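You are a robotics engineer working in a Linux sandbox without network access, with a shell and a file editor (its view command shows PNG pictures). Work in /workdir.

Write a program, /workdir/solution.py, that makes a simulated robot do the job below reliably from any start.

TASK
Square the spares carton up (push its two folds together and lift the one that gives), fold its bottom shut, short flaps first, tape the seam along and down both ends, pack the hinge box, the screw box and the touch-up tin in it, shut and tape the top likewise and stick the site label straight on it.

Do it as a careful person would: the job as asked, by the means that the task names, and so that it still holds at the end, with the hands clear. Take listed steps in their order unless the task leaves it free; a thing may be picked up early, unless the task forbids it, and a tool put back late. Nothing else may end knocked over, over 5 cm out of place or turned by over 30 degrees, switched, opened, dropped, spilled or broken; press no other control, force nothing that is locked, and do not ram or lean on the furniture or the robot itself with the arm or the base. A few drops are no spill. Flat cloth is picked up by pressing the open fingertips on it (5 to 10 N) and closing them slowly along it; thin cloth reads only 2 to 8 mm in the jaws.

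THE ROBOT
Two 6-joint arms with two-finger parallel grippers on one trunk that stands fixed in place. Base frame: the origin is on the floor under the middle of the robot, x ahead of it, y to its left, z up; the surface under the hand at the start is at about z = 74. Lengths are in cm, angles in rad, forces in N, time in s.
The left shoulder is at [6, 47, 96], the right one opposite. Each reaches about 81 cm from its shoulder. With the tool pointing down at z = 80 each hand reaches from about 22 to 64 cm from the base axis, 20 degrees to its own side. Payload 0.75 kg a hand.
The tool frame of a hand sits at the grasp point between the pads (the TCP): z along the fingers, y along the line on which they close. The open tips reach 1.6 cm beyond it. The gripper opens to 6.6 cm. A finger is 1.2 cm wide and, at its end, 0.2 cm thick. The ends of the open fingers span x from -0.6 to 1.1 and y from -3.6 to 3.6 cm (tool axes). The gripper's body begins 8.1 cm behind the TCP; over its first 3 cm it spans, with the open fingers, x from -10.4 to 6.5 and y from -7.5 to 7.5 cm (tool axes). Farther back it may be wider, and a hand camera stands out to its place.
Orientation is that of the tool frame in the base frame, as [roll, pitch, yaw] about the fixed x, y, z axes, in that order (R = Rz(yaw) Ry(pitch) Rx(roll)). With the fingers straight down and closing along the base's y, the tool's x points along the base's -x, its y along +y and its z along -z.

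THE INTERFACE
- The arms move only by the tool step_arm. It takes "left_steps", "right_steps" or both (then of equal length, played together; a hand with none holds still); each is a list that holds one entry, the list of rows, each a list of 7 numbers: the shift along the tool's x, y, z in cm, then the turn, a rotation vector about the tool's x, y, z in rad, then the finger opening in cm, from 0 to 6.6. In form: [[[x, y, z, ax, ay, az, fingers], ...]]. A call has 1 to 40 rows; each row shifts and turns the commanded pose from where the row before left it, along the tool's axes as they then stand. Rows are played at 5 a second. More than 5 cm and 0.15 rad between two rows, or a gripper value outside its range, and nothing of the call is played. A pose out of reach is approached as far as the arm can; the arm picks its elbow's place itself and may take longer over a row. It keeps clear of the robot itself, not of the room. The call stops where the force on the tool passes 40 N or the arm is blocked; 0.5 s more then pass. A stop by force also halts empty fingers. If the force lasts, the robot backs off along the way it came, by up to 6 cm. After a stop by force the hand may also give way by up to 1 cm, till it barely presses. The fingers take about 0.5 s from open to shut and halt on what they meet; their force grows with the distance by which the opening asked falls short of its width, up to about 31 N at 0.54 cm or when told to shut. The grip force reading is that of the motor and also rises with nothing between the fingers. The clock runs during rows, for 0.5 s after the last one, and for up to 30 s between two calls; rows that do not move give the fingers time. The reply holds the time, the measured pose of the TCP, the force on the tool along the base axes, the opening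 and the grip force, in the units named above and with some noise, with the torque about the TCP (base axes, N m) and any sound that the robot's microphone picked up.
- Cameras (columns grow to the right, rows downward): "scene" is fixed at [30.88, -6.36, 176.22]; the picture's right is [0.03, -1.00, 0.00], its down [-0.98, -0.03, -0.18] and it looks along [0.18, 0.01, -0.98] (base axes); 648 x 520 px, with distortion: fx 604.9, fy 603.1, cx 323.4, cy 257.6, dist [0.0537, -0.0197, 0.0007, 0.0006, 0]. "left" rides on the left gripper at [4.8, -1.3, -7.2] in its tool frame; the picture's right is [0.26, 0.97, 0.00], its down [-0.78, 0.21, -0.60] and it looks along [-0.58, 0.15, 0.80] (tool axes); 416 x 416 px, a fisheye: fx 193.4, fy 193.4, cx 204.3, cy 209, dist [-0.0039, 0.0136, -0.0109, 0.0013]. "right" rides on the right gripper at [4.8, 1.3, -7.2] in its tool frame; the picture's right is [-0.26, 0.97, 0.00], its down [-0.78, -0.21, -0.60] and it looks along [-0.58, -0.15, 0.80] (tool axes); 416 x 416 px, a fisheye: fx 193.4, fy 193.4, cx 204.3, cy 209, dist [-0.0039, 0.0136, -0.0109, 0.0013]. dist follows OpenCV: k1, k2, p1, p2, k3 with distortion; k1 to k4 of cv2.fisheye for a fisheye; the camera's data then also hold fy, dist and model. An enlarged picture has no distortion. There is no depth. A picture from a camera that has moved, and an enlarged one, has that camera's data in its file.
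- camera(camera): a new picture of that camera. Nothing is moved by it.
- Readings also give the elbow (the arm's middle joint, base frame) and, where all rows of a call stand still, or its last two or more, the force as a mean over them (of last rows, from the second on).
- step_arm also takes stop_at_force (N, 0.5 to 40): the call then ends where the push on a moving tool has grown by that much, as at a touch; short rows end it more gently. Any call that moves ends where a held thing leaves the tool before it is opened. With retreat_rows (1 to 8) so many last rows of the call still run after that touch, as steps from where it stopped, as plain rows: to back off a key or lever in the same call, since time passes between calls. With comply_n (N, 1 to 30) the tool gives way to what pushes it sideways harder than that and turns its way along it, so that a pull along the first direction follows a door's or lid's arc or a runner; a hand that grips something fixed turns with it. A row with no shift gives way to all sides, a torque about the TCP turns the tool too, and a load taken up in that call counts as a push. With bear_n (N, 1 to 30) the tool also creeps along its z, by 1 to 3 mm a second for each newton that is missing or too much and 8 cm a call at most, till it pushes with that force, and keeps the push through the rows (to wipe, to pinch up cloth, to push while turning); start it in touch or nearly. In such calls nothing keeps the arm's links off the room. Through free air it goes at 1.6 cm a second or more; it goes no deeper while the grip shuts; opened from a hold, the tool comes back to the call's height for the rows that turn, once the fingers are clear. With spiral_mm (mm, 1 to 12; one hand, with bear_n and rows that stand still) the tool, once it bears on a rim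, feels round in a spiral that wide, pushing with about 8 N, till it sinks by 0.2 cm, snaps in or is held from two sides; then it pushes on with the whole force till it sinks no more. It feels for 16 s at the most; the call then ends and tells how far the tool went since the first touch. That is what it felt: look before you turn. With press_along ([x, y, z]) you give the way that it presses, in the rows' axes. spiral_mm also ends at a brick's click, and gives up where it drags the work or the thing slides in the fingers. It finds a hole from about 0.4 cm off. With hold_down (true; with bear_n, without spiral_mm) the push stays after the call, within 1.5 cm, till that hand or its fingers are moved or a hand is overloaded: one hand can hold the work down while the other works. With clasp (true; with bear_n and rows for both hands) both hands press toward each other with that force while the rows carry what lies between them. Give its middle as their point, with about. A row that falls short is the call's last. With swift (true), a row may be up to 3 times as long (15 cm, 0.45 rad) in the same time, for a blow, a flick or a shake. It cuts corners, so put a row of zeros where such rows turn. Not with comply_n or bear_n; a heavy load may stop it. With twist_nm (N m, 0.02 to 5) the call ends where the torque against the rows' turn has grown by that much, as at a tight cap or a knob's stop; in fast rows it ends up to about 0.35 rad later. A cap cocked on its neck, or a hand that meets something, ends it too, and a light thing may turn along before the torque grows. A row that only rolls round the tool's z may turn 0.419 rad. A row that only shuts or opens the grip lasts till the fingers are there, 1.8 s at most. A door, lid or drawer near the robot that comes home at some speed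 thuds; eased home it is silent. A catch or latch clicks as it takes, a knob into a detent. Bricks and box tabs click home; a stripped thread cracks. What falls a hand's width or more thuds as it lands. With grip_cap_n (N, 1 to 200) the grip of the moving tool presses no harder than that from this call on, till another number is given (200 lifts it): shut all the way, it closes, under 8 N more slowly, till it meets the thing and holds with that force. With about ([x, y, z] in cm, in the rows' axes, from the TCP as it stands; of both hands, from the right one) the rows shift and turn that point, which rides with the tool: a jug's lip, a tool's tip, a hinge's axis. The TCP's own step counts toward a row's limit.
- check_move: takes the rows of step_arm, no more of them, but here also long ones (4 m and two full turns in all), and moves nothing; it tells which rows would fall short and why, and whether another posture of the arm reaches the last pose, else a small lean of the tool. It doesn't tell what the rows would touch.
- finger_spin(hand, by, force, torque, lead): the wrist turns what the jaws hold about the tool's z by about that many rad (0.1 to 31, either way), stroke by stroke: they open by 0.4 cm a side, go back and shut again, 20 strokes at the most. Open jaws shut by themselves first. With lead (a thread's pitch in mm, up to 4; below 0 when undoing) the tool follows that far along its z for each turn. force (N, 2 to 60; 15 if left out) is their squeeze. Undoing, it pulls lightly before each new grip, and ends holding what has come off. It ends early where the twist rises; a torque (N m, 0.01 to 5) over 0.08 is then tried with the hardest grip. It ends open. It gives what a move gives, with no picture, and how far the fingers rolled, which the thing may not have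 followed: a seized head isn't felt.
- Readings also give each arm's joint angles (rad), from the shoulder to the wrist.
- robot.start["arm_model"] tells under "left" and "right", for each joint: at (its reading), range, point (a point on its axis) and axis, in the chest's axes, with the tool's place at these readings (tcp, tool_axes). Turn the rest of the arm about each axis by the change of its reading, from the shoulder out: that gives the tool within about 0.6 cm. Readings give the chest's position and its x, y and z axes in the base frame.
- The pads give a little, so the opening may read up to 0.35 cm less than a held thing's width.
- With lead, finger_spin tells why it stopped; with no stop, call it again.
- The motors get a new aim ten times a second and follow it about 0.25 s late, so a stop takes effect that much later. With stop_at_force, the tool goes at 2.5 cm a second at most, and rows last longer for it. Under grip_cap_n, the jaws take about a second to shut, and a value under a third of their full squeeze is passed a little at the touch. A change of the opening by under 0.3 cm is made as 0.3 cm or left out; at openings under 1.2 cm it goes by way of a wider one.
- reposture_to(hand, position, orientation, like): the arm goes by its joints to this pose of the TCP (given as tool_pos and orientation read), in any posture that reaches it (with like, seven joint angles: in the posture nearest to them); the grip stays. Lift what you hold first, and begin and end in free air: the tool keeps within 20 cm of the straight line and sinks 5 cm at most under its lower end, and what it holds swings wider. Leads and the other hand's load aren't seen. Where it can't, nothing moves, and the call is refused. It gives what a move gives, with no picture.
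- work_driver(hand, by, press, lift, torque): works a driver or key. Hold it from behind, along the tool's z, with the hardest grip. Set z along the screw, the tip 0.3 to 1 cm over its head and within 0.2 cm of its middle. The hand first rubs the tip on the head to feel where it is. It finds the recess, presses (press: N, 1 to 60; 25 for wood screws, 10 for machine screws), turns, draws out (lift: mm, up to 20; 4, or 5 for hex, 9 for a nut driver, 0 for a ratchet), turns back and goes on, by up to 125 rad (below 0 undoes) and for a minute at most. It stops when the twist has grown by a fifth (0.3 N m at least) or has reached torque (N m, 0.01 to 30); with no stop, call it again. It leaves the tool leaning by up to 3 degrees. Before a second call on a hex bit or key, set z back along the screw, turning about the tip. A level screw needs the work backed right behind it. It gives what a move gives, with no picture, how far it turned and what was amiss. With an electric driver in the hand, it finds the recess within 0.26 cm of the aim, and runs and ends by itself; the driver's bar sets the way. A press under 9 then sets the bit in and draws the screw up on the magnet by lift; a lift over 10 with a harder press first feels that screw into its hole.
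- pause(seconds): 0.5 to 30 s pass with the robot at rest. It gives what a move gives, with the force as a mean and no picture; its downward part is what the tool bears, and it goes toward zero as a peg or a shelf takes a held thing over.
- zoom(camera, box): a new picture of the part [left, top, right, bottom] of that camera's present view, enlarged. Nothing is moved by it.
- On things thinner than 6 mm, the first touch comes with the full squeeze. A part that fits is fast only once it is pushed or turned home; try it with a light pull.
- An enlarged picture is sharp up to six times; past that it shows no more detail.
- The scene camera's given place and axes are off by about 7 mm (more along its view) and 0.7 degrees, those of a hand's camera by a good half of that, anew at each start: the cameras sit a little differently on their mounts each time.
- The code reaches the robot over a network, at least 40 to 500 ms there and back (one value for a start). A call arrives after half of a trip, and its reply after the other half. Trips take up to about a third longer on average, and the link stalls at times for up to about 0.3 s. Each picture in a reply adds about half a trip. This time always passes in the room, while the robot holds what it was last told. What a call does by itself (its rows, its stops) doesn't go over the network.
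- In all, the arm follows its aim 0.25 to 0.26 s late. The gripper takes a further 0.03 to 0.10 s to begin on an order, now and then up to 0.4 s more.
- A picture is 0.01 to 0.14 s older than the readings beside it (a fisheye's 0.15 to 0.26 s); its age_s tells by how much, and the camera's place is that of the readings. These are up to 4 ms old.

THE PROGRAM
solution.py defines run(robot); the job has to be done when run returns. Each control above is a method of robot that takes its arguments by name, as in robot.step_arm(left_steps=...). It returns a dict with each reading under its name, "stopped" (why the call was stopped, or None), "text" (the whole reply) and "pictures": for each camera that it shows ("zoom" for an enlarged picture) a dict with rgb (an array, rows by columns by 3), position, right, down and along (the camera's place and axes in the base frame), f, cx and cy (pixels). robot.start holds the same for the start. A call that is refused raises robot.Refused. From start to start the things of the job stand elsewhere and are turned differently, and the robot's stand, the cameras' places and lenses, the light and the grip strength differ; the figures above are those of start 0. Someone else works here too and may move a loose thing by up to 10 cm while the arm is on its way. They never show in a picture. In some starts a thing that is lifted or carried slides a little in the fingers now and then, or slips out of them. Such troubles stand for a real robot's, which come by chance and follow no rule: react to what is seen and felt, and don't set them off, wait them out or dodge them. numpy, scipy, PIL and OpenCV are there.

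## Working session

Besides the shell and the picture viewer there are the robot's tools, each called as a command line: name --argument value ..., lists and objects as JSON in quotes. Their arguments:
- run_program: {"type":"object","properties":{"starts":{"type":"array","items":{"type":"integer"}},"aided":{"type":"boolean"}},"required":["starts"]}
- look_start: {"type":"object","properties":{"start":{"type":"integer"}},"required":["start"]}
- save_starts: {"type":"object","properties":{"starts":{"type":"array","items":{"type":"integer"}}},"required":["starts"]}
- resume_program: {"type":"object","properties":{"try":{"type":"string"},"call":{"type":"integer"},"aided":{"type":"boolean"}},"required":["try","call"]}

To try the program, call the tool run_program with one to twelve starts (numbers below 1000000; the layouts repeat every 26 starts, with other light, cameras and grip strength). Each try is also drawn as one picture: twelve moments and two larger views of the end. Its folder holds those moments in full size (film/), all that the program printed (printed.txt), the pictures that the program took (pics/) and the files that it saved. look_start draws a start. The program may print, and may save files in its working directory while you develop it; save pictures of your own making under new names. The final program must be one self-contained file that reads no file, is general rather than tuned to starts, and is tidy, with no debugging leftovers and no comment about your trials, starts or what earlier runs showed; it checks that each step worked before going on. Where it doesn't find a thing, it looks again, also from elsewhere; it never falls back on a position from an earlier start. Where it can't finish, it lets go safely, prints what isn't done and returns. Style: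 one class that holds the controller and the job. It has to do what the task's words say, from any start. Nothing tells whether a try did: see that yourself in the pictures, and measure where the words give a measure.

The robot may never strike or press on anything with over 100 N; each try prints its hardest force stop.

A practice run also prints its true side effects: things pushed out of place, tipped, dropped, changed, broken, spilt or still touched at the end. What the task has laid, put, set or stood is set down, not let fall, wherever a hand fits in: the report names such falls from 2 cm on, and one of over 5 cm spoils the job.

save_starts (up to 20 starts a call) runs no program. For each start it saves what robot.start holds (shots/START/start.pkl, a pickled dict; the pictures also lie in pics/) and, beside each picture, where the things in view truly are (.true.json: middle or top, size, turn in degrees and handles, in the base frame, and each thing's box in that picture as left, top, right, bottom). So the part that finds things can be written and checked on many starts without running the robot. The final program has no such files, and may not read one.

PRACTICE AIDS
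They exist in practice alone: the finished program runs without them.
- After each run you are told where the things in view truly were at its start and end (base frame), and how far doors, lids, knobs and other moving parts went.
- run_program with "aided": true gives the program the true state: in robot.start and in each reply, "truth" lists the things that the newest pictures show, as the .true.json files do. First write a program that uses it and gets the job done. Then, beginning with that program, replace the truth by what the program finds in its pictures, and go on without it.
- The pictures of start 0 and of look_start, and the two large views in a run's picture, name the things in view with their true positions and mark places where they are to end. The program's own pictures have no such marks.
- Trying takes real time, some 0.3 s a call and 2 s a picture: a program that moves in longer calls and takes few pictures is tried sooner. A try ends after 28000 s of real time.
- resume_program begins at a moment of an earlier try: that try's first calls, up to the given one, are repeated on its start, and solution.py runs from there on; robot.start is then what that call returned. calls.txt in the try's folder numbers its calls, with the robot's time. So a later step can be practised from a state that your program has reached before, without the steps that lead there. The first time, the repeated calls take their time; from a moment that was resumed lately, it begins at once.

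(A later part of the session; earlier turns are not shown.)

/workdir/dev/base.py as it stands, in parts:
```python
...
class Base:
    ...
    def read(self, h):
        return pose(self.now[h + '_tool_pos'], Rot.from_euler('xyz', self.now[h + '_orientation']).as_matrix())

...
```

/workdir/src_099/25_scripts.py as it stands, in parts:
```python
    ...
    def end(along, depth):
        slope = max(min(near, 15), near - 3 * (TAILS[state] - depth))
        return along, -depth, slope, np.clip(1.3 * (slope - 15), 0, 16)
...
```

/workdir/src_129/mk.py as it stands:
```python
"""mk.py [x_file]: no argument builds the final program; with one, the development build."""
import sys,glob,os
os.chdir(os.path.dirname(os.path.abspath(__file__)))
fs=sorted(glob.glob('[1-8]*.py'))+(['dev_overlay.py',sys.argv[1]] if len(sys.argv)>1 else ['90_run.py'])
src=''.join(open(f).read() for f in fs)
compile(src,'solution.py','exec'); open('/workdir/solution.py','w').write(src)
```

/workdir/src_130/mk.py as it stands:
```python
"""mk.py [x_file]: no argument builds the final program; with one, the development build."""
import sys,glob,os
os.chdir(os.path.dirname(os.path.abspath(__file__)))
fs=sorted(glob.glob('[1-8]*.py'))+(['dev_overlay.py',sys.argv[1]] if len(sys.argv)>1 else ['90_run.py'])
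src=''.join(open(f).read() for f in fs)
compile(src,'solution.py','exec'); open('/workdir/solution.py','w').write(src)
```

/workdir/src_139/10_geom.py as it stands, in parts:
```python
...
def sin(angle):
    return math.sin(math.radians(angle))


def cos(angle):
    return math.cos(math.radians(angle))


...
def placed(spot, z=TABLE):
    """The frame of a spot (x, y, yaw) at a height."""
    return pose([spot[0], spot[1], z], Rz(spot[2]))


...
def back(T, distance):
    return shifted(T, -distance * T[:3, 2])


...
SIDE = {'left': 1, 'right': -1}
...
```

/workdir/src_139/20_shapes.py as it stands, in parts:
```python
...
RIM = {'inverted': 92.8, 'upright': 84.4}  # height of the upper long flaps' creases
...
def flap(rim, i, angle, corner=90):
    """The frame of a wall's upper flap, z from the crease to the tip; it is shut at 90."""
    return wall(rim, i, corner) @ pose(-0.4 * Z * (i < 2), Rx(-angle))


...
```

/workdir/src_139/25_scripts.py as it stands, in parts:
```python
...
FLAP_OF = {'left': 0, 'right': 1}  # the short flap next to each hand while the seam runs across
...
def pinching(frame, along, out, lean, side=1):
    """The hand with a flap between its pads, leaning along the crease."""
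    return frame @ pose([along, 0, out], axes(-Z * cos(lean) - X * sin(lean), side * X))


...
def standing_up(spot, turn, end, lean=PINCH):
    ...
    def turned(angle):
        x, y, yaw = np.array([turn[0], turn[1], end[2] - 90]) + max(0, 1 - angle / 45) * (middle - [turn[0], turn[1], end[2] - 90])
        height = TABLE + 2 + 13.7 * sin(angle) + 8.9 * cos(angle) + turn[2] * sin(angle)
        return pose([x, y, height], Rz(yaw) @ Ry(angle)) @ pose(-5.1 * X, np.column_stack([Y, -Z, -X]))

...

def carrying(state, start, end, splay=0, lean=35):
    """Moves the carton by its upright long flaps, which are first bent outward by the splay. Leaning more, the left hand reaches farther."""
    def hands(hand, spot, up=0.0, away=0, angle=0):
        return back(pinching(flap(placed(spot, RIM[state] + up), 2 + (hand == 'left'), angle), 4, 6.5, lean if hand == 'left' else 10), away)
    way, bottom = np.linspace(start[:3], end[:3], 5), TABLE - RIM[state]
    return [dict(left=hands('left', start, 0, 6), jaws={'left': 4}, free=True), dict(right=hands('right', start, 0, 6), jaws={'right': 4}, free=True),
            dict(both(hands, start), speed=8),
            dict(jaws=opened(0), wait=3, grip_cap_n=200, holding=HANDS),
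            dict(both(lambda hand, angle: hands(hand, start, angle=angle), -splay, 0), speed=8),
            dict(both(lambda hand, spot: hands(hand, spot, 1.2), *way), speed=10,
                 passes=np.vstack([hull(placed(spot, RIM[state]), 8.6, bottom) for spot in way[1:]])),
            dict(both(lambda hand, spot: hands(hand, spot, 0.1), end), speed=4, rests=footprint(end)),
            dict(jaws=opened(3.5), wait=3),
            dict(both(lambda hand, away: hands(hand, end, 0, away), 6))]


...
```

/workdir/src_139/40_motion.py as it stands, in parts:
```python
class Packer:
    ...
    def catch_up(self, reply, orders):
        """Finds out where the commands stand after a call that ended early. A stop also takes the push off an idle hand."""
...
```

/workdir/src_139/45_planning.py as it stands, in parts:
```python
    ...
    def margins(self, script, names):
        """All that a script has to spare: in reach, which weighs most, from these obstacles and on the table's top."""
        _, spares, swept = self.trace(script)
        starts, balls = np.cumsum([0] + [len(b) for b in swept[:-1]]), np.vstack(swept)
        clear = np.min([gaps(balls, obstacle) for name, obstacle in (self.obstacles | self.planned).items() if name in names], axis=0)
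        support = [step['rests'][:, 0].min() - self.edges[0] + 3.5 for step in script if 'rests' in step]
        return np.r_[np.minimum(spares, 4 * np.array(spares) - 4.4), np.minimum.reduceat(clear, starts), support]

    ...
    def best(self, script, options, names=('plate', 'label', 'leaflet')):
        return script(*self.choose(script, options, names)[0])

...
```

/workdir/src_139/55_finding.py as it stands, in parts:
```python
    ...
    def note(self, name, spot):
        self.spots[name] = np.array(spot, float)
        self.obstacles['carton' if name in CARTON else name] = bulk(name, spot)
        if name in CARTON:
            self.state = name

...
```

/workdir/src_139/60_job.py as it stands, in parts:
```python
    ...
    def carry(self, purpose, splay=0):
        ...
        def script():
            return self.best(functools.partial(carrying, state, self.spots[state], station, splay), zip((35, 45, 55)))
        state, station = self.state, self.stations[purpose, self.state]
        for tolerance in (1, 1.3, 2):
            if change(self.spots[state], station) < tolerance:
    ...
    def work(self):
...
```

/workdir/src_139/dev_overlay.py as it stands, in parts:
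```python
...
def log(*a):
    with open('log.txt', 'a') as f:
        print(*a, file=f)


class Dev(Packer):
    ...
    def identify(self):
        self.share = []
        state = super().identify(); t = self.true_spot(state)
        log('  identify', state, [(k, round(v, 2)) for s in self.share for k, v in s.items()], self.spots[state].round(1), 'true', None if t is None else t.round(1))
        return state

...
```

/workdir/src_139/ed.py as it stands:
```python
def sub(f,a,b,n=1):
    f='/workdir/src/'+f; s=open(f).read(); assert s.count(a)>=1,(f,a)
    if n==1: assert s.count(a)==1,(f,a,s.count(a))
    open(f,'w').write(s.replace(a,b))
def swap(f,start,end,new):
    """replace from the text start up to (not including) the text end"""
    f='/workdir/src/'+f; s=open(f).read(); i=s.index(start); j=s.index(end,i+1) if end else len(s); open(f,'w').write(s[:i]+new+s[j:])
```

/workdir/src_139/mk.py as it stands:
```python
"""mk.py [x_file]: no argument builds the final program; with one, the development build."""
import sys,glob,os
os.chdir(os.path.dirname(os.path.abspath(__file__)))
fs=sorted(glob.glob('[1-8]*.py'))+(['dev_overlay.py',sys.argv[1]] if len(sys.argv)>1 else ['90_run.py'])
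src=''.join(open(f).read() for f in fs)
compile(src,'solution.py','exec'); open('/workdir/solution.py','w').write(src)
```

```bash
cd /workdir/src; cat 40_motion.py; cat x_job.py
```

```text
class Packer:
    """Drives the two soft arms in true space, looks at the work and does the job."""

    def __init__(self, robot):
        self.robot, self.now = robot, robot.start
        self.errors = {'left': np.zeros(18), 'right': np.zeros(18), 'scene': np.zeros(6), 'known': np.zeros(6)}
        self.q = {h: self.joints(h) for h in HANDS}
        self.sent = {h: pose(self.reading(h)[:3, 3], DOWN) for h in HANDS}
        self.jaw = {h: 6.6 for h in HANDS}
        self.trail = {h: np.zeros(6) for h in HANDS}
        self.push = {h: np.zeros(3) for h in HANDS}
        self.load = {h: NO_LOAD for h in HANDS}
        self.obstacles, self.planned = dict(STAND), {}
        self.grey, self.spots, self.stations = {}, {}, {}
        self.edges, self.zone, self.grip_on_gun, self.grip_on_label = None, np.zeros((0, 4)), None, None
        self.state, self.possible, self.in_hand = 'flat', (), None
        self.latest, self.heard, self.parked = [], [], []
        self.rest, self.random = dict.fromkeys(HANDS, REST), np.random.default_rng(0)

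    # ------------------------------------------------------------ readings

    def call(self, name, **arguments):
        try:
            reply = getattr(self.robot, name)(**arguments)
        except self.robot.Refused as refusal:
            raise RuntimeError(f'{name} was refused: {refusal}')
        if 'left_tool_pos' in reply:
            self.now = reply
        self.heard += re.findall(r'\w+', ' '.join(re.findall('heard: (.*)', reply['text'])))
        return reply

    def reading(self, hand):
        return pose(self.now[hand + '_tool_pos'], Rotation.from_euler('xyz', self.now[hand + '_orientation']).as_matrix())

    def motors(self, hand):
        rough = np.delete(self.now[hand + '_joint angles'], 2)
        return ik_near(hand, self.reading(hand), rough)[0] if abs(rough[4]) > 0.1 and rough[2] > 0.3 else rough

    def joints(self, hand):
        return self.motors(hand) + self.errors[hand][:6]

    def place(self, hand, q):
        return footing(hand, self.errors[hand]) @ fk(hand, q)

    def tool(self, hand):
        return self.place(hand, self.joints(hand))

    def aim(self, hand):
        return self.place(hand, self.q[hand])

    def width(self, hand):
        return self.now[hand + '_gripper_width']

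    # ------------------------------------------------------------ moving

    def room(self, hand, q):
        """How far the nearest joint is from its stop."""
        motors = q - self.errors[hand][:6]
        return min((motors - LIMITS[:, 0]).min(), (LIMITS[:, 1] - motors).min())

    def posture(self, hand, T, flipped=False, near=None):
        T = inv(footing(hand, self.errors[hand])) @ T
        q, spare = ik(hand, T, flipped) if near is None else ik_near(hand, T, near)
        if spare < 0.15 or self.room(hand, q) < 0.02:
            raise RuntimeError(f'the {hand} hand cannot reach {T[:3, 3].round()}')
        return q

    def rows(self, keys, pushes, speed):
        """For each hand, rows of joint angles and push that run through its key poses (straight) or key postures."""
        paths = {h: [np.r_[self.q[h], self.push[h]]] for h in keys}
        for i in range(max(map(len, keys.values()))):
            count, excess = 1, 2
            while excess > 1.001:
                parts, excess = {}, 0
                for h in keys:
                    goal, q, push = keys[h][min(i, len(keys[h]) - 1)], paths[h][-1][:6], paths[h][-1][6:]
                    qs = [q]
                    for t in np.arange(1, count + 1) / count:
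                        qs.append(q + (goal - q) * t if goal.ndim == 1 else self.posture(h, blend(self.place(h, q), goal, t), near=qs[-1]))
                    final = fk(h, qs[-1])[:3, :3].T @ pushes[h][min(i, len(pushes[h]) - 1)] if h in pushes else push
                    parts[h] = np.hstack([qs, np.linspace(push, final, count + 1)])[1:]
                    excess = max(excess, norm(final - push) / count / 2.5)
                    for a, b in zip(qs, qs[1:]):
                        step, turn = apart(fk(h, a), fk(h, b))
                        excess = max(excess, step / min(speed / 5, 3.8), turn / min(speed / 60, 0.115), np.abs(b - a).max() / 0.2)
                if count > 300:
                    raise RuntimeError('a path runs through a singular posture')
                count = max(count + 1, math.ceil(count * excess))
            for h in keys:
                paths[h] += list(parts[h])
        return paths

    def order(self, hand, row, change):
        """The pose to ask for so that the soft arm comes to rest at the row's joint angles with the row's push."""
        q, load = row[:6], self.load[hand]
        self.trail[hand] = np.clip(self.trail[hand] + change[:6] / 0.003, -1, 1)
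        down = TRAIL_DOWN + np.eye(6)[1] * 0.028 * max(0.0, math.sin(q[1] + CRANK + 0.1))
        friction = self.trail[hand] * np.where(self.trail[hand] > 0, TRAIL_UP, down)
        bend = give(hand, q, row[6:], load['point']) + give(hand, q, load['weight'] * fk(hand, q)[2, :3], load['middle'])
        return fk(hand, q - self.errors[hand][:6] + bend + friction)

    def move(self, left=None, right=None, speed=18.0, jaws=None, push=None, wait=0, steady=False, **options):
        """Moves through poses or postures; push gives the force that each hand is to exert at each of them.

        A steady move does not help the joints over their friction where they turn back, as that makes the hand hop.
        """
        keys = {h: [k] if isinstance(k, np.ndarray) else list(k) for h, k in zip(HANDS, (left, right)) if k is not None}
        pushes = {h: np.atleast_2d(force) for h, force in (push or {}).items()}
        for h in [*(jaws or {}), *pushes]:
            keys.setdefault(h, [self.q[h]])
        paths = {h: path + path[-1:] * wait for h, path in self.rows(keys, pushes, speed).items()}
        self.jaw.update(jaws or {})
        total = min(map(len, paths.values())) - 1
        for first in range(0, total, 40):
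            last = min(total, first + 40)
            orders, steps = {h: [self.sent[h]] for h in paths}, {h + '_steps': [[]] for h in paths}
            for (h, path), i in itertools.product(paths.items(), range(first, last)):
                A, B = orders[h][-1], self.order(h, path[i + 1], (path[i + 1] - path[i]) * (not steady))
                step, turn = apart(A, B)
                orders[h].append(blend(A, B, 1 / max(1, step / 4.95, turn / 0.149)))
                D = inv(A) @ orders[h][-1]
                steps[h + '_steps'][0].append(np.r_[D[:3, 3], rotvec(D[:3, :3]), self.jaw[h]].tolist())
            reply = self.call('step_arm', **steps, **options)
            if reply['stopped'] or 'out of reach' in reply['text']:
                self.catch_up(reply, orders)
                raise RuntimeError('a move ended early: ' + (reply['stopped'] or 'out of reach'))
            for h, path in paths.items():
                self.sent[h], self.q[h], self.push[h] = orders[h][-1], path[last][:6], path[last][6:]

    def catch_up(self, reply, orders):
        """Finds out where the commands stand after a call that ended early. A stop also takes the push off an idle hand."""
        for h in HANDS:
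            here = self.reading(h)
            if 'now the measured one' in reply['text'] or reply['stopped'] and h not in orders:
                self.sent[h] = here
            elif h in orders:
                way = [blend(A, B, t) for A, B in zip(orders[h], orders[h][1:]) for t in np.linspace(0, 1, 11)]
                self.sent[h] = min(way, key=lambda T: np.dot(apart(T, here), (1, 3)))
            else:
                continue
            self.q[h], self.push[h] = self.joints(h), np.zeros(3)

    def relax(self, *hands):
        self.move(push={h: np.zeros(3) for h in hands})

    def settle(self, *hands):
        """In free air: takes what the hands are off their aim out of the moves that follow."""
        for h in hands:
            self.sent[h] = self.reading(h) @ inv(fk(h, self.q[h] - self.errors[h][:6])) @ self.sent[h]

    def reposture(self, hand, q):
        """Goes by the joints, as a wrist has to in order to flip over."""
        motors = q - self.errors[hand][:6]
        T = fk(hand, motors)
        reply = self.call('reposture_to', hand=hand, position=T[:3, 3].tolist(), like=np.insert(motors, 2, 0).tolist(),
                          orientation=Rotation.from_matrix(T[:3, :3]).as_euler('xyz').tolist())
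        if reply['stopped']:
            self.catch_up(reply, {hand: [self.reading(hand)] * 2})
            raise RuntimeError('a move ended early: ' + reply['stopped'])
        self.sent[hand], self.q[hand] = T, q

    # ------------------------------------------------------------ finding a free way

    def balls(self, hand, q, jaw=None, load=None):
        T, elbow, wrist = links(hand, q)
        own = np.vstack([hand_balls(hand, self.jaw[hand] if jaw is None else jaw), (load or self.load[hand])['balls']])
        forearm = np.column_stack([np.linspace(wrist, elbow, 8), np.full(8, 3.6)])
        return carried(footing(hand, self.errors[hand]), np.vstack([carried(T, own), forearm]))

    def route(self, hand, goal, jaw, margin=2.5):
        """Postures up to the goal that keep clear of everything known, less so only near a tight start or end."""
        start, other = self.q[hand], self.balls(OTHER[hand], self.q[OTHER[hand]])
        low, high = LIMITS.T + self.errors[hand][:6] + [[0.1], [-0.1]]
        (low if goal[4] > 0 else high)[4] = math.copysign(0.25, goal[4])
        low[2] = min(1, start[2], goal[2]) - 0.1  # with a straight elbow, friction reads as a great force

        def body(q):
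            return self.balls(hand, q, jaw)

        def distances(balls):
            return np.array([gap_between(balls, other)] + [gap(balls, o) for o in self.obstacles.values()])

        def dip(q):
            return abs(fk(hand, q)[2, 2])

        load, ends = self.load[hand], [(body(q), distances(body(q)) - 0.25) for q in (start, goal)]
        steepest, weakest = max(load['dip'], dip(start) + 0.04, dip(goal) + 0.04), min(0, strength(hand, start, load['weight']))

        def free(q):
            balls = body(q)
            need = np.min([slack + 0.2 * norm((balls - end)[:, :3]).max() for end, slack in ends], axis=0)
            return np.all(distances(balls) >= np.minimum(need, margin)) and strength(hand, q, load['weight']) > weakest and dip(q) <= steepest

        def clear(a, b):
            count = math.ceil((norm((body(a) - body(b))[:, :3]).max() + 5 * np.abs(a - b).max()) / 1.5) + 1
            return all(free(a + (b - a) * i / count) for i in sorted(range(1, count + 1), key=lambda i: i * 0.618 % 1))

        def tree(q):
            T = fk(hand, q)
            ways = [[q]]
            for step in (-4 * T[:3, 2], -8 * T[:3, 2], 6 * Z, 12 * Z, 22 * Z, 8 * Z - 5 * T[:3, 2],
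                         8 * unit(shoulder(hand) - T[:3, 3]) - 8 * T[:3, 2]):
                out, spare = ik_near(hand, shifted(T, step), q)
                if spare > 1 and np.all(out > low) and np.all(out < high) and clear(q, out):
                    ways.append([q, out])
            return ways

        def shortcut(way):
            if len(way) == 1:
                return []
            i = next(i for i in range(len(way) - 1, 0, -1) if i == 1 or clear(way[0], way[i]))
            return [way[i]] + shortcut(way[i:])

        if clear(start, goal):
            return [goal]
        trees, random = (tree(start), tree(goal)), self.random
        for a, b in sorted(itertools.product(*trees), key=lambda pair: np.abs(pair[0][-1] - pair[1][-1]) @ SWEEP):
            if clear(a[-1], b[-1]):
                return shortcut(a + b[::-1])
        for i in range(1500):
            aim = np.clip(start + random.random() * (goal - start) + random.normal(0, 0.25 + i / 1500, 6), low, high)
            way = min(trees[i % 2], key=lambda w: np.abs(w[-1] - aim) @ SWEEP)
            new = way[-1] + (aim - way[-1]) * min(1, 25 / (np.abs(way[-1] - aim) @ SWEEP))
            if clear(way[-1], new):
                trees[i % 2].append(way + [new])
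                for rest in sorted(trees[1 - i % 2], key=lambda w: np.abs(w[-1] - new) @ SWEEP)[:2]:
                    if clear(new, rest[-1]):
                        return shortcut((way + [new] + rest[::-1])[::-1 if i % 2 else 1])
        raise RuntimeError(f'no free way for the {hand} hand')

    def travel(self, hand, goal, jaw=None, **options):
        """Goes through free air to a pose or posture, round all that is known."""
        goal = goal if goal.ndim == 1 else self.posture(hand, goal)
        jaw = self.jaw[hand] if jaw is None else jaw
        if goal[4] * self.q[hand][4] < 0:
            roll, bend = (goal + self.q[hand])[[3, 5]] / 2, 0.3 * np.sign(goal[4])
            self.travel(hand, np.array([0.35, -0.6, 2.1, roll[0], -bend, roll[1]]), jaw)
            self.reposture(hand, np.array([0.35, -0.6, 2.1, roll[0], bend, roll[1]]))
        self.move(**{hand: self.route(hand, goal, max(jaw, self.jaw[hand]))}, jaws={hand: jaw}, wait=1, **options)
        self.settle(hand)


REPLAN, PEEK = False, True
LOST = ()
Dev.TRACE = ()


def run(robot):
    import traceback
    b = Dev(robot, STATE)
    if STATE and FIRST > 1 and REPLAN: b.plan(); log(b.stations)
    if STATE and STATE.endswith('t.pkl') and STATE[-6].isdigit(): b.fold_longs = lambda: (b.__dict__.pop('fold_longs'), b.find_seam())
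    if STATE and FIRST > 1: b.stations.setdefault('gun', b.stations.get(('gun', 'inverted'), b.spots['gun']))
    if STATE and LOST:
        b.now = robot.start; b.catch_up({'text': 'now the measured one'}, {}); b.jaw['right'] = 0; b.obstacles.pop('gun', None); b.let_go(LOST)
    try:
        b.work()
    except KeyboardInterrupt:
        pass
    except Exception as e:
        log('FAILED', repr(e), [(t.name, t.lineno) for t in traceback.extract_tb(e.__traceback__)][1:])


STATE, FIRST, LAST = None, 0, 7
```

```bash
cd /workdir/src; cat > /tmp/e1.py <<'EOF'
from ed import *
sub('25_scripts.py', "8.9 * cos(angle) + turn[2] * sin(angle)", "8.9 * cos(angle) + max(-1, turn[2]) * sin(angle)")
swap('25_scripts.py', "def carrying(state", "    way, bottom = np.linspace(start[:3], end[:3], 5)", '''def carrying(state, start, end, splay=0, lean=35, short=False):
    """Moves the carton by its upright long or short flaps, which are first bent outward by the splay. Leaning more, the left hand reaches farther."""
    def hands(hand, spot, up=0.0, away=0, angle=0):
        rim = placed(spot, RIM[state] + up)
        if short:
            return back(pinching(flap(rim, FLAP_OF[hand], angle), 0, 6.5, -lean * SIDE[hand], SIDE[hand]), away)
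        return back(pinching(flap(rim, 2 + (hand == 'left'), angle), 4, 6.5, lean if hand == 'left' else 10), away)
''')
sub('60_job.py', """            return self.best(functools.partial(carrying, state, self.spots[state], station, splay), zip((35, 45, 55)))
        state, station = self.state, self.stations[purpose, self.state]
""", """            return self.best(functools.partial(carrying, state, self.spots[state], station, splay), styles)
        state, station = self.state, self.stations[purpose, self.state]
        styles = [(lean, False) for lean in (35, 45, 55)] + [(lean, True) for lean in (25, 38, 50) if purpose == 'crease' and not splay]
""")
EOF
PYTHONPATH=. python3 /tmp/e1.py
cat > /tmp/t1.py <<'EOF'
exec(open('/workdir/src/vz.py').read())
b=state('141_484923','5')
print(b.spots, b.stations)
st=b.stations['crease','inverted']
for spot in ([43,-17,90],[43,-17,80],[43,-17,100],[40,-22,90],[46,-12,90],[40,8,90],[36,-15,110],[44,-5,90]):
  out=[]
  for short,leans in ((False,(35,45,55)),(True,(10,25,38,50))):
    for lean in leans:
        out.append(b.margins(carrying('inverted',np.array(spot,float),st,0,lean,short),('plate','label','leaflet')).min())
  print(spot,np.array(out))
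EOF
python3 /tmp/t1.py; grep -n "TROUBLE\|^== " ../runs/141_start484923/log.txt | head -20; cat ../runs/139_start484923/printed.txt; sed -n 150,175p ../runs/139_start484923/calls.txt | cut -c1-150
```

```text
{'flat': array([ 43.38, -17.31,  -0.35]), 'label': array([55.75,  2.21, -4.51]), 'leaflet': array([ 74.9 , -23.45,  -4.  ]), 'gun': array([ 53.77, -68.79,   9.45]), 'hinge box': array([53.3 , 24.29, -0.23]), 'screw box': array([31.19, 26.12, -0.09]), 'tin': array([41.23, 26.38,  0.29]), 'lying': array([ 43.28, -17.32,  -0.12,  74.12]), 'inverted': array([ 39.45,  -4.97,  89.79,  88.61,  -4.59, -12.26,  -0.85,   1.68])} {'gun': array([ 53.77, -68.79,   9.45]), ('shut', 'inverted'): array([ 38., -11., 148.]), ('shut', 'upright'): array([ 40.69, -11.62, 145.54]), 'square': array([ 43.23, -17.27,   0.13,   8.22]), ('crease', 'inverted'): array([ 38.17,  -4.86,  88.68,  33.39, -15.51,   0.52]), 'flip': array([ 35.13, -10.  , 172.25]), ('crease', 'upright'): array([39.3 , -1.88, 90.18])}
[43, -17, 90] [-38.56 -28.61 -19.74 -48.25 -60.84 -70.03 -76.78]
[43, -17, 80] [-50.12 -41.7  -34.22 -55.77 -71.57 -83.07 -91.55]
[43, -17, 100] [-27.72 -16.45  -6.35 -41.58 -50.34 -56.71 -61.36]
[40, -22, 90] [-45.49 -35.01 -25.67 -56.51 -67.76 -75.97 -82.02]
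[46, -12, 90] [-33.47 -24.14 -15.82 -41.68 -55.62 -65.75 -73.2 ]
[40, 8, 90] [ -1.29  -1.29  -1.29 -17.38 -30.51 -40.02 -47.  ]
[36, -15, 110] [  2.17   2.76   2.76 -16.01 -18.38 -40.46 -61.  ]
[44, -5, 90] [-10.66  -1.69  -1.38 -18.7  -33.05 -43.42 -51.02]
35:== 1 call 52 t 120
38:== 2 call 52 t 120
81:== 3 call 91 t 199
123:== 4 call 139 t 291
144:== 5 call 163 t 347
170:== 6 call 191 t 397
216:== 6t call 240 t 496
302:== 7 call 286 t 596
Trying again, as a move ended early: stopped in row 38 (right hand): the force on the tool passed its limit at 46 N (the readings are from after the stop); the commanded pose is now the measured one.
Trying again, as the work is out of reach.
Trying again, as the work is out of reach.
Trying again, as the work is out of reach.
Trying again, as the work is out of reach.
Stopping, as the work is out of reach. Not done: fold the short bottom flaps, shut and tape the bottom, check the bottom tape, turn the carton over, pack the hinge box, pack the screw box, pack the tin, fold the short top flaps, shut and tape the top, check the top tape, stick the label on.
150 318.8 s camera
151 319.0 s camera
152 321.2 s step_arm
153 322.9 s step_arm
154 324.4 s step_arm
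155 332.6 s step_arm
156 333.4 s step_arm
157 334.9 s step_arm
158 336.3 s step_arm
159 339.8 s step_arm
160 341.3 s step_arm
161 343.7 s step_arm
162 343.9 s camera
163 344.1 s camera
164 347.2 s step_arm
165 348.6 s step_arm
166 350.0 s step_arm
167 351.3 s step_arm
168 352.7 s step_arm
169 353.9 s step_arm
170 354.1 s camera
171 354.2 s camera
172 355.8 s step_arm
173 357.2 s step_arm
174 358.6 s step_arm
175 359.9 s step_arm
```

```bash
cd /workdir/src; cat > /tmp/t1.py <<'EOF'
exec(open('/workdir/src/vz.py').read())
b=state('141_484923','5')
st=b.stations['crease','inverted']
for spot in ([43,-17,90],[43,-17,80],[43,-17,100],[40,-22,90],[46,-12,90],[40,8,90],[36,-15,110],[44,-5,90]):
  out=[]
  for short,leans in ((False,(35,45,55,65,72)),(True,(-10,-25,-38,-50,-60))):
    for lean in leans:
        out.append(b.margins(carrying('inverted',np.array(spot,float),st,0,lean,short),('plate','label','leaflet')).min())
  print(spot,np.array(out))
EOF
python3 /tmp/t1.py
```

```text
[43, -17, 90] [-38.56 -28.61 -19.74 -12.35  -8.25 -29.17 -14.23  -2.13   0.34   0.34]
[43, -17, 80] [-50.12 -41.7  -34.22 -28.   -24.54 -31.67 -12.59  -0.61  -0.61  -0.61]
[43, -17, 100] [-27.72 -16.45  -6.35   0.84   0.84 -28.36 -18.09  -9.53  -2.38   0.84]
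[40, -22, 90] [-45.49 -35.01 -25.67 -17.91 -13.62 -39.56 -26.38 -15.4   -7.85  -2.65]
[46, -12, 90] [-33.47 -24.14 -15.82  -8.87  -5.   -20.47  -3.71  -2.84  -2.84  -2.84]
[40, 8, 90] [-1.29 -1.29 -1.29 -1.29 -1.29  1.52  1.52  1.52  1.52  1.52]
[36, -15, 110] [  2.17   2.76   2.76   1.97   2.3  -12.12  -8.9   -6.07  -3.57  -1.65]
[44, -5, 90] [-10.66  -1.69  -1.38  -1.38  -1.38  -1.38  -1.38  -1.38  -1.38  -1.38]
```

```bash
cd /workdir/src; cat > /tmp/e1.py <<'EOF'
from ed import *
sub('25_scripts.py', "0, 6.5, -lean * SIDE[hand], SIDE[hand]), away)", "0, 6.5, lean * SIDE[hand], SIDE[hand]), away)")
sub('60_job.py', "[(lean, False) for lean in (35, 45, 55)] + [(lean, True) for lean in (25, 38, 50) if purpose == 'crease' and not splay]",
"[(lean, short) for short in (False, True) for lean in (35, 45, 55, 62) if not short or purpose == 'crease' and not splay]")
EOF
PYTHONPATH=. python3 /tmp/e1.py; sed -n 1,234p dev_overlay.py | cut -c1-190 | head -130; sed -n 136,200p ../runs/139_start484923/calls.txt | tr '\n' ';'
```

```text
# ================================================================ development overlay
import os, pickle, sys, time
np.set_printoptions(precision=2, suppress=True, linewidth=220)


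def log(*a):
    with open('log.txt', 'a') as f:
        print(*a, file=f)


class Dev(Packer):
    TRACE = ()
    share = []

    def __init__(self, robot, state=None):
        self.calls, self.things, self.stage = 0, {}, ''
        if state:
            self.robot = robot
            self.__dict__.update(pickle.load(open(state, 'rb'))); self.errors['known'] = np.zeros(6); self.heard = []
            self.load = {h: NO_LOAD if not len(l['balls']) else l if l['weight'] else LABEL_LOAD for h, l in self.load.items()}
            self.__dict__.setdefault('planned', {}); self.__dict__.setdefault('rest', dict.fromkeys(HANDS, REST)); self.obstacles.update(STAND)
            self.latest = []; self.__dict__.setdefault('parked', []); self.__dict__.setdefault('random', np.random.default_rng(0)); self.__dict__.setdefault('possible', ()); self.__dict__.se
        else:
            super().__init__(robot)
            self.truths(robot.start)
        self.number = -1

    def save(self, name):
        d = {k: v for k, v in self.__dict__.items() if k not in ('robot', 'script', 'latest')}
        d['now'] = {k: v for k, v in self.now.items() if k != 'pictures'}
        pickle.dump(d, open(name + '.pkl', 'wb'))
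        log(f'== {name} call {self.calls} t {self.now["time"]:.0f}')

    def truths(self, r):
        for t in r.get('truth', []):
            self.things[t['name'].replace('spares carton ', '')] = dict(t, call=self.calls)

    def where(self):
        f, out = sys._getframe(2), []
        while f:
            if f.f_code.co_name not in ('call', 'move', 'travel', 'grip', 'relax', 'where', 'run', 'look', 'looks', '<listcomp>', 'wrapped', 'play', 'approach', 'withdraw', '<module>', '<lam
                out.append(f'{f.f_code.co_name}:{f.f_lineno}')
            f = f.f_back
        return out[0] if out else ''

    def call(self, name, **k):
        self.calls += 1
        r = super().call(name, **k)
        self.truths(r)
        if name in ('camera', 'zoom'):
            for cam, p in r['pictures'].items():
                os.makedirs('dump', exist_ok=True)
                pickle.dump(dict(pic=p, src=k['camera'], now={a: v for a, v in self.now.items() if a != 'pictures'}, things=self.things, errors=self.errors,
                                 grey=self.grey, spots=self.spots, where=self.where(), calls=self.calls), open(f'dump/{self.calls:04d}_{k["camera"]}.pkl', 'wb'))
        else:
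            extra = [l for l in r['text'].split('\n') if l and not l.startswith(('left_', 'right_', 'time', 'chest', 'left joints', 'right joints', 'stops so far'))]
            if extra:
                log('  NOTE', self.calls, ' | '.join(extra)[:230])
        return r

    def play(self, script, first=0, last=None):
        w = self.why(script)
        if w and w != self.__dict__.get('script'): log('  tight', self.where(), w)
        self.script = w
        super().play(script, first, last)

    def report(self, e):
        import traceback
        log('TROUBLE', e, [(t.name, t.lineno) for t in traceback.extract_tb(getattr(e, '__traceback__', None)) if t.name not in ('attempt', 'move', 'play')])
        self.call('camera', camera='scene'); self.angles()
        self.mishaps = self.__dict__.get('mishaps', []) + [(self.number, str(e)[:30])]
        if self.mishaps.count(self.mishaps[-1]) > 2: log('FAILED repeatedly'); raise KeyboardInterrupt

    def confirm(self, colour, points, complaint):
        maps, weights = self.overhead(self.latest, np.array([points]), [colour])
        log('  confirm', colour, ''.join('-' if w < .3 else str(min(9, int(m * 10))) for m, w in zip(maps[colour][0], weights.sum(axis=0)[0])))
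        super().confirm(colour, points, complaint)

    def seam(self, view, rim):
        r = super().seam(view, rim); log('  seam', view['camera'], np.round(r, 2)); return r

    def label_error(self, name, place, views):
        self.share = []
        try: e = super().label_error(name, place, views)
        finally: log('  label shares', np.round([s[name] for s in self.share], 2))
        t, c = self.things.get('site label'), self.things.get('inside')
        log('  label', name, e.round(1), 'true yaw', t and c and round(wrap(t['yaw'] + 90 - c['yaw'], 180), 1))
        return e

    def attempt(self, step, check, hands=HANDS, tries=5):
        name = '_'.join([step.func.__name__, step.args[0].split()[0]]) if hasattr(step, 'func') else step.__name__
        if hands != HANDS:
            self.save(f'{self.number}t')
            return super().attempt(step, check, hands, tries)
        self.number += 1
        if self.number < FIRST: return
        if self.number >= LAST: raise KeyboardInterrupt
        import resource; log(f'#### {self.number} {name} t={self.now["time"]:.0f} cpu={time.process_time():.0f} mem={resource.getrusage(resource.RUSAGE_SELF).ru_maxrss // 1024}')
        try: super().attempt(step, check, hands, tries)
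        except Exception as e:
            self.report(e); log('FAILED', name); raise
        self.angles(); self.save(str(self.number + 1))
        if name == 'plan': log(self.edges, self.stations)

    def band(self, view, points):
        maps, weights = self.overhead([view], app(placed(self.spots[self.state], RIM[self.state]), points), ['rosy']); w = weights[0].min(axis=1)
        log('  band', view['camera'], points[0, 0, 0], *[f'{1000 * c:.0f}' if k > .4 else '-' for c, k in zip(maps['rosy'] @ (.5, .5, -.5, -.5), w)], 'w', w.min().round(1))
        return super().band(view, points)

    def why(b, script, lim=0.6):
        out = {}
        def put(k, v):
            if v < lim: out[k] = min(out.get(k, 9), round(float(v), 1))
        post, _, _ = b.trace(script)
        for h in HANDS:
            q = None; jaw = b.jaw[h]; load = b.load[h]
            for n, st in enumerate(script):
                jaw = st.get('jaws', {}).get(h, jaw); ps = st.get(h, [])
                for T in [ps] if isinstance(ps, np.ndarray) else ps:
                    load = st.get('load', load); T = inv(footing(h, b.errors[h])) @ T
                    if st.get('free') or q is None:
                        q = post[n] if st.get('free') else b.q[h]; sg = np.sign(q[4])
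                    q, r = ik_near(h, T, q); put(f'{h[0]}{n}reach', r + .3); put(f'{h[0]}{n}strength', strength(h, q, load['weight'])); m = q - b.errors[h][:6]; d = np.minimum(m - LIMITS[:, 
                    put(f'{h[0]}{n}j{d.argmin()+1}', 25 * d.min()); put(f'{h[0]}{n}sing', 4.3 * min(sg * q[4], sg * m[4]))
                    B = b.balls(h, q, jaw, load)
                    for o in FIXED:
                        if o in b.obstacles and not (o == 'gun' and any('load' in s and s['load']['weight'] > 3 for s in script)) and not (o == 'label' and any(s.get('load') is LABEL_LOAD fo
        for n, st in enumerate(script):
            if 'passes' in st:
136 288.2 s step_arm;137 290.1 s step_arm;138 290.2 s camera;139 290.5 s camera;140 297.7 s step_arm;141 297.8 s camera;142 298.0 s camera;143 301.6 s step_arm;144 307.4 s step_arm;145 307.5 s camera;146 307.6 s camera;147 314.4 s step_arm;148 318.5 s step_arm;149 318.6 s camera;150 318.8 s camera;151 319.0 s camera;152 321.2 s step_arm;153 322.9 s step_arm;154 324.4 s step_arm;155 332.6 s step_arm;156 333.4 s step_arm;157 334.9 s step_arm;158 336.3 s step_arm;159 339.8 s step_arm;160 341.3 s step_arm;161 343.7 s step_arm;162 343.9 s camera;163 344.1 s camera;164 347.2 s step_arm;165 348.6 s step_arm;166 350.0 s step_arm;167 351.3 s step_arm;168 352.7 s step_arm;169 353.9 s step_arm;170 354.1 s camera;171 354.2 s camera;172 355.8 s step_arm;173 357.2 s step_arm;174 358.6 s step_arm;175 359.9 s step_arm;176 361.3 s step_arm;177 362.6 s step_arm;178 362.7 s camera;179 362.9 s camera;180 364.4 s step_arm;181 365.8 s step_arm;182 367.3 s step_arm;183 368.5 s step_arm;184 370.0 s step_arm;185 371.2 s step_arm;186 371.3 s camera;187 371.5 s camera;188 373.0 s step_arm;189 374.3 s step_arm;190 375.7 s step_arm;191 377.0 s step_arm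;192 378.5 s step_arm;193 379.7 s step_arm;194 379.8 s camera;195 380.0 s camera;196 381.5 s step_arm;197 382.8 s step_arm;198 384.2 s step_arm;199 385.5 s step_arm;200 386.4 s step_arm;
```

```bash
cd /workdir/src; cat > x_peek.py <<'EOF'

def run(robot):
    import traceback
    b = Dev(robot, '/workdir/runs/141_start484923/5.pkl')
    b.now = robot.start; b.catch_up({'text': 'now the measured one'}, {})
    b.note('inverted', [43, -17, 90, 90, 0, 0, 0, 0])
    b.identify(); log(b.spots['inverted'])
    try: b.work()
    except KeyboardInterrupt: pass


STATE, FIRST, LAST = None, 5, 6
PEEK = True
EOF
python3 mk.py x_peek.py; sed -n 130,234p dev_overlay.py | cut -c1-220
```

```text
            if 'passes' in st:
                for o in (*FIXED, *GOODS):
                    if o in b.obstacles: put(f'c{n}{o}', gap(np.column_stack([st['passes'], 0 * st['passes'][:, 0] + st.get('sway', 0)]), b.obstacles[o]) + lim)
            if 'rests' in st: put(f'rest{n}', st['rests'][:, 0].min() - b.edges[0] + 3.5 + lim)
        return ' '.join(f'{k}={v if k[-1] in "hg" or k[-2] == "j" else round(v - lim, 1)}' for k, v in out.items())

    def move(self, left=None, right=None, **k):
        try:
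            super().move(left, right, **k)
        finally:
            out = [f'[{self.calls}] {self.where()}']
            for h, g in zip(HANDS, (left, right)):
                if g is not None or h in (k.get('jaws') or {}) or h in (k.get('push') or {}):
                    M = self.tool(h)
                    out.append(f"{h[0].upper()} p{M[:3, 3].round(1)} e{(M[:3, 3] - self.aim(h)[:3, 3]).round(1)} F{np.round(self.now[h + '_force'])} w{self.width(h)}")
            if self.load['right']['weight'] > 3 and right is not None:
                st = 'upright' if 'upright' in self.spots else 'inverted'; K = inv(placed(self.spots[st], RIM[st]))
                G = K @ self.tool('right') @ inv(self.grip_on_gun)
                out.append(f"roller {app(G, ROLLER).round(1)} aim {app(K @ self.aim('right') @ inv(self.grip_on_gun), ROLLER).round(1)} s{math.degrees(math.atan2(-G[2, 0], -G[0, 0])):.0f}")
            log(*out)
            with open('fric.txt', 'a') as f:
                for h, g in zip(HANDS, (left, right)):
                    if g is not None:
                        m = self.motors(h); print(h[0], self.where().split(':')[0], self.calls, round(norm(self.push[h]), 1), self.load[h]['weight'], k.get('speed', 18), *m.round(3), *self.trail[h].round(2), *(1000 * (m 
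        if self.where().split(':')[0] in self.TRACE:
            if self.load['right']['weight'] > 3: right is not None and self.true_roller()
            else: self.call('camera', camera='scene'); self.angles()

    def true_spot(self, name):
        T = self.things
        if name in RIM and 'inside' in T:
            t = T['inside']; f = 'bottom' if name == 'inverted' else 'top'
            return np.array([*t['top'][:2], self.spots[name][2] + wrap(t['yaw'] - self.spots[name][2], 180), T['left wall']['now']]
                            + [T.get(f'{w} {f} flap', {}).get('now', np.nan) for w in ('left', 'right', 'front', 'back')])
        k, dy = {'flat': ('spares carton', 90), 'lying': ('spares carton', 90), 'hinge box': ('hinge box', 0), 'screw box': ('screw box', 90), 'tin': ('touch-up tin', 0),
                 'gun': ('red tape gun', 0), 'label': ('site label', 90)}.get(name, (None, 0))
        if k in T:
            return np.array([*T[k]['centre'][:2], wrap(T[k]['yaw'] + dy)] + ([T['left wall']['now']] if name == 'lying' else []), float)

    def fit(self, views, spots, reaches, calibrate=False):
        r = super().fit(views, spots, reaches, calibrate)
        if not isinstance(self.share, list): self.share = []
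        self.share.append(r[1])
        return r

    def find(self, name, views, *a, **k):
        self.share = []
        ok = super().find(name, views, *a, **k); t = self.true_spot(name)
        log(f'  find {name} {"" if ok else "FAILED"} share {np.round([s[name] for s in self.share], 2)} {self.spots[name].round(1)} true {None if t is None else t.round(1)}')
        return ok

    def identify(self):
        self.share = []
        state = super().identify(); t = self.true_spot(state)
        log('  identify', state, [(k, round(v, 2)) for s in self.share for k, v in s.items()], self.spots[state].round(1), 'true', None if t is None else t.round(1))
        return state

    def stage_(self, name, *a):
        log(f'#### {name} {a} t={self.now["time"]:.0f} cpu={time.process_time():.0f}')
        getattr(self, name)(*a)
        self.angles(); self.save('_'.join([name, *[x.split()[0] for x in a if isinstance(x, str)]]))

    def snap(self, size=56):
        p = self.robot.start['pictures']['scene'] if 'scene0' not in self.__dict__ else self.scene0
        t = self.things['inside']['top']
        d = np.array([t[0], t[1], 86]) - p['position']; z = d @ p['along']
        u, v, r = p['cx'] + p['f'] * (d @ p['right']) / z, p['cy'] + p['f'] * (d @ p['down']) / z, size / 2 * p['f'] / z
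        self.call('zoom', camera='scene', box=[int(b) for b in (max(0, u - r * 1.24), max(0, v - r), min(647, u + r * 1.24), min(519, v + r))])
        self.angles()

    def angles(self):
        ab = lambda n: ''.join(w[0] for w in n.split())
        new = {n: t for n, t in self.things.items() if t['call'] == self.calls}
        s = ' '.join(f"{ab(n)}={t['now']:.0f}" for n, t in sorted(new.items(), key=lambda x: x[0].split()[::-1]) if 'now' in t)
        for n, t in new.items():
            if n in ('spares carton', 'inside'):
                s += f" | {n[:6]} {t.get('centre', t.get('top'))} y{t.get('yaw')} t{t.get('tilt')}"
        log('       T', s)


    def check_grip(self):
        self.share = []
        super().check_grip(); G = inv(self.grip_on_gun @ inv(gun_grip()))
        log('  slip', np.round([s['slip'] for s in self.share], 2), 'roller', app(G, ROLLER) - ROLLER, 'swing', round(math.degrees(math.atan2(G[0, 2], G[0, 0])), 1))
        if 'red tape gun' in self.things: self.gun_truth()

    def tape_script(self):
        s = super().tape_script(); log('  style', s.keywords); return s

    def lay_tape(self, script, number, aside):
        c, h = self.calls, len(self.heard); r = super().lay_tape(script, number, aside)
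        if 'rolls' in script()[number] or self.heard[h:]: log('  cell', number, (self.calls - c - 1) // 2, r, round(self.prised()), *self.heard[h:])
        return r

    def gun_truth(self):
        g = self.things['red tape gun']; G = inv(self.tool('right') @ inv(self.grip_on_gun))
        a, h = app(G, np.add(g['centre'], [.45, .45, 0])), app(G, np.add(g['handles'][0], [.45, .45, 0]))
        log(f"  gun in hand (age {self.calls - g['call']}): centre {(a - [0, 0, 2.9]).round(1)} handle {(h - [-9.3, -1.7, 2.9]).round(1)} pivot {math.degrees(math.atan2((h - a)[2], (a - h)[0])):.1f}")

    def true_roller(self):
        self.call('camera', camera='scene'); g = self.things['red tape gun']; t = self.true_spot(self.state)
        c, h = np.array(g['centre']), np.array(g['handles'][0]); x = unit(c - h); z = (self.tool('right') @ inv(self.grip_on_gun))[:3, 2]
        R = axes(z - x * (z @ x), x) @ Rz(-math.degrees(math.atan2(1.7, 9.3))); G = inv(placed(t, RIM[self.state])) @ pose(c, R)
        log(f"     TRUE roller {app(G, ROLLER - [0, 0, 2.9]).round(1)} s{math.degrees(math.atan2(-G[2, 0], -G[0, 0])):.0f} carton {t[:4]} age {self.calls - g['call']}")
```

resume_program --try "139_start484923" --call 179 --aided true

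```text
start 484923: the program ran to its end; ended at 413 s after 30 calls; force stops 1, the hardest at 46 N; side effects: none; picture: runs/143_start484923/film.png
truly, at the start (base frame, cm): hinge box middle [42.7, 7.1, 75.8], turned 93.0 degrees; spares carton inside top [48.6, -24.8, 82.8], turned -126.0 degrees; screw box middle [35.7, -7.7, 75.9], turned -65.0 degrees; touch-up tin middle [32.4, 5.1, 76.0], turned 14.0 degrees; site label middle [55.9, 1.4, 81.5], turned -95.0 degrees; spares carton back wall middle [42.2, -41.1, 75.2], turned to 178.0 degrees (shut 90.0, open 0.0); spares carton back top flap middle [49.8, -46.6, 75.2], turned to 0.0 degrees (shut 90.0, open 0.0); spares carton back bottom flap middle [34.6, -35.6, 75.2], turned to 0.0 degrees (shut 90.0, open 0.0); spares carton right bottom flap middle [32.8, -38.6, 74.5], turned to -0.0 degrees (shut 90.0, open 0.0); spares carton left wall middle [54.3, -24.5, 74.9], turned to 2.0 degrees (shut 90.0, open 0.0); spares carton front top flap middle [59.8, -32.9, 74.2], turned to 0.0 degrees (shut 90.0, open 0.0); spares carton front bottom flap middle [44.6, -21.9, 74.2], turned to 0.0 degrees (shut 90.0, open 0.0); spares carton left top flap middle [61.5, -29.9, 74.9], turned to 0.0 degrees (shut 90.0, open 0.0); spares carton left bottom flap middle [47.0, -19.2, 74.9], turned to 0.0 degrees (shut 90.0, open 0.0); label feeder middle [58.5, 1.2, 77.7], turned -95.0 degrees; red tape gun middle [53.3, -69.6, 76.9], turned 9.0 degrees
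truly, at the end (base frame, cm): spares carton middle [30.1, -4.6, 87.6], turned -91.0 degrees; hinge box middle [51.8, 25.3, 75.8], turned -1.0 degrees; spares carton inside top [38.8, -4.7, 92.1], turned -91.0 degrees; screw box middle [33.7, 25.7, 75.9], turned -91.0 degrees; touch-up tin middle [41.8, 23.5, 76.0], turned 14.0 degrees; site label middle [55.9, 1.5, 81.5], turned -95.0 degrees; spares carton right bottom flap middle [38.8, -13.1, 93.6], turned to 72.5 degrees (shut 90.0, open 0.0); spares carton right wall middle [38.6, -17.2, 87.6], turned to 87.7 degrees (shut 90.0, open 0.0); spares carton front bottom flap middle [30.0, -4.6, 97.0], turned to -1.5 degrees (shut 90.0, open 0.0); spares carton right top flap middle [38.6, -17.3, 78.6], turned to -1.0 degrees (shut 90.0, open 0.0); spares carton left wall middle [39.0, 7.1, 87.6], turned to 87.7 degrees (shut 90.0, open 0.0); spares carton left bottom flap middle [38.7, 3.0, 93.6], turned to 72.4 degrees (shut 90.0, open 0.0); spares carton back bottom flap middle [47.5, -5.5, 97.0], turned to -0.1 degrees (shut 90.0, open 0.0)
truly, parts that move: spares carton back wall turns from 90 (shut) to 0 (open) degrees: 178 at the start, 86.1 to 178 on the way, 92.3 at the end; spares carton back top flap turns from 90 (shut) to 0 (open) degrees: 0 at the start, -8 to 0 on the way, -5.2 at the end; spares carton back bottom flap turns from 90 (shut) to 0 (open) degrees: 0 at the start, -0.1 to 0 on the way, -0.1 at the end; spares carton right bottom flap turns from 90 (shut) to 0 (open) degrees: -0 at the start, -26.9 to 138.1 on the way, 72.5 at the end; spares carton left wall turns from 90 (shut) to 0 (open) degrees: 2 at the start, 2 to 93.9 on the way, 87.7 at the end; spares carton front top flap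 turns from 90 (shut) to 0 (open) degrees: 0 at the start, -1.3 to 9.5 on the way, 1.1 at the end; spares carton front bottom flap turns from 90 (shut) to 0 (open) degrees: 0 at the start, -4 to 1.7 on the way, -1.5 at the end; spares carton left top flap turns from 90 (shut) to 0 (open) degrees: 0 at the start, 0 to 1.4 on the way, 0.5 at the end
```

```bash
cd /workdir; cut -c1-200 runs/143_start484923/log.txt | head -40
```

```text
  identify inverted [('inverted', np.float64(0.84))] [ 43.3 -17.4  87.7  82.5  -7.  -14.4  -1.2   1.6] true [ 43.4 -16.8  87.   88.6  -8.2 -14.5   0.2  -0.1]
[ 43.27 -17.35  87.66  82.49  -7.01 -14.37  -1.2    1.56]
#### 5 fold_shorts t=363 cpu=1 mem=119
[166] carry:1962 L p[ 39.5  -5.3 102.4] e[ 0.  -0.3 -0.8] F[-4. 12. -4.] w3.98
[167] carry:1962 R p[ 38.5 -29.3 103. ] e[-0.   0.  -0.2] F[0. 1. 3.] w3.98
  find inverted  share [0.84] [ 43.4 -17.3  87.4  82.7  -7.1 -14.3  -3.6   2.2] true [ 43.4 -16.8  87.   82.7  -6.7 -14.5   0.2  -0.1]
[171] carry:1962 L p[43.9 -4.9 98.8] e[ 0.1  0.3 -0.1] F[-6. 12. -2.] w3.98 R p[ 42.7 -29.6  99.1] e[-0.  -0.   0.2] F[-4. -2. -1.] w3.98
[172] carry:1962 L p[44.  -5.  98.8] e[ 0.2  0.2 -0.1] F[-3.  5.  0.] w0.27 R p[ 42.9 -29.7  99.1] e[ 0.2 -0.1  0.2] F[-2. -2.  0.] w0.27
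[173] carry:1962 L p[44.  -5.  98.8] e[ 0.2  0.2 -0.1] F[-2.  4.  0.] w0.27 R p[ 42.9 -29.7  99.1] e[ 0.2 -0.1  0.2] F[-1. -1.  0.] w0.27
[174] carry:1962 L p[ 38.2   7.5 100.3] e[-0.2  0.2  0.2] F[ 2. -9. -0.] w0.23 R p[ 37.9 -17.1 100.3] e[-0.  -0.1  0.2] F[-2. -3. -1.] w0.27
[175] carry:1962 L p[38.2  7.5 99.2] e[-0.3  0.2  0.2] F[ 0. -1.  2.] w0.23 R p[ 37.8 -17.1  99.1] e[-0.1 -0.1  0.1] F[0. 1. 3.] w0.27
[176] carry:1962 L p[38.4  7.7 99. ] e[-0.1  0.4  0. ] F[ 0. -2.  2.] w3.43 R p[ 37.8 -17.2  99. ] e[-0.1 -0.1  0. ] F[ 0. -0.  3.] w3.47
[177] carry:1962 L p[ 34.    7.6 103.3] e[-0.2  0.2  0.2] F[-1. -1. -3.] w3.43 R p[ 33.6 -17.  103.2] e[-0.1 -0.   0.1] F[ 1.  0. -3.] w3.47
[178] review:1932 L p[ 31.   41.7 110.8] e[-0.5  0.3  0. ] F[ 4. -1.  2.] w3.43
[179] review:1932 R p[ 30.8 -41.6 111.2] e[-0.1 -0.1  0.1] F[5. 0. 3.] w3.47
  find inverted  share [0.75 0.75] [38.1 -4.8 88.8 89.2 -3.9 -8.   0.7  1.3] true [38.3 -5.1 89.  88.9 -5.1 -8.3  1.5 -0.1]
[182] fold_shorts:1969 L p[ 38.6   9.4 106.3] e[ 0.2 -0.2 -0.2] F[-7.  6. -4.] w3.94
[183] fold_shorts:1969 R p[ 38.  -19.2 106.2] e[ 0.2  0.1 -0.3] F[-4. -4. -3.] w3.98
  find inverted  share [0.63 0.64] [38.3 -4.7 89.3 88.4 -3.7 -8.2  0.2  2.2] true [38.3 -5.1 89.  88.9 -5.1 -8.3  1.5 -0.1]
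[187] fold_shorts:1969 L p[39.3  1.7 90.2] e[0.2 0.7 0.4] F[  4. -13.   5.] w3.78 R p[ 39.1 -10.9  90.6] e[ 0.1 -0.2  0.8] F[ 4. 12. 10.] w3.78
[188] fold_shorts:1969 L p[38.4  1.3 99.3] e[0.2 0.4 0.3] F[ 0. -0. -4.] w3.94 R p[ 38.1 -10.7  99.4] e[-0.  -0.3  0.4] F[-0.  1. -2.] w3.98
[189] fold_shorts:1969 L p[ 38.6   3.4 105.9] e[0.3 0.5 0.2] F[ 0. -1. -3.] w3.94 R p[ 38.1 -12.6 105.9] e[ 0.1 -0.2  0.1] F[ 1. -0. -3.] w3.98
[190] review:1932 L p[ 31.5  41.8 110.7] e[-0.1  0.4 -0.1] F[ 5. -1.  4.] w3.94
[191] review:1932 R p[ 30.9 -41.9 111.3] e[-0.1 -0.4  0.1] F[4. 1. 2.] w3.98
  find inverted  share [0.84] [38.7 -4.6 89.8 87.5 71.2 72.2 -2.8  1.9] true [38.8 -4.7 89.  87.7 72.4 72.5 -1.5 -0.1]
  confirm lit card 999999
       T bbf=-0 fbf=-2 lbf=72 rbf=72 rtf=-1 lw=88 rw=88 | inside [38.8, -4.7, 92.1] y-91.0 tNone | spares [30.1, -4.6, 87.6] y-91.0 t90
== 6 call 193 t 412
```

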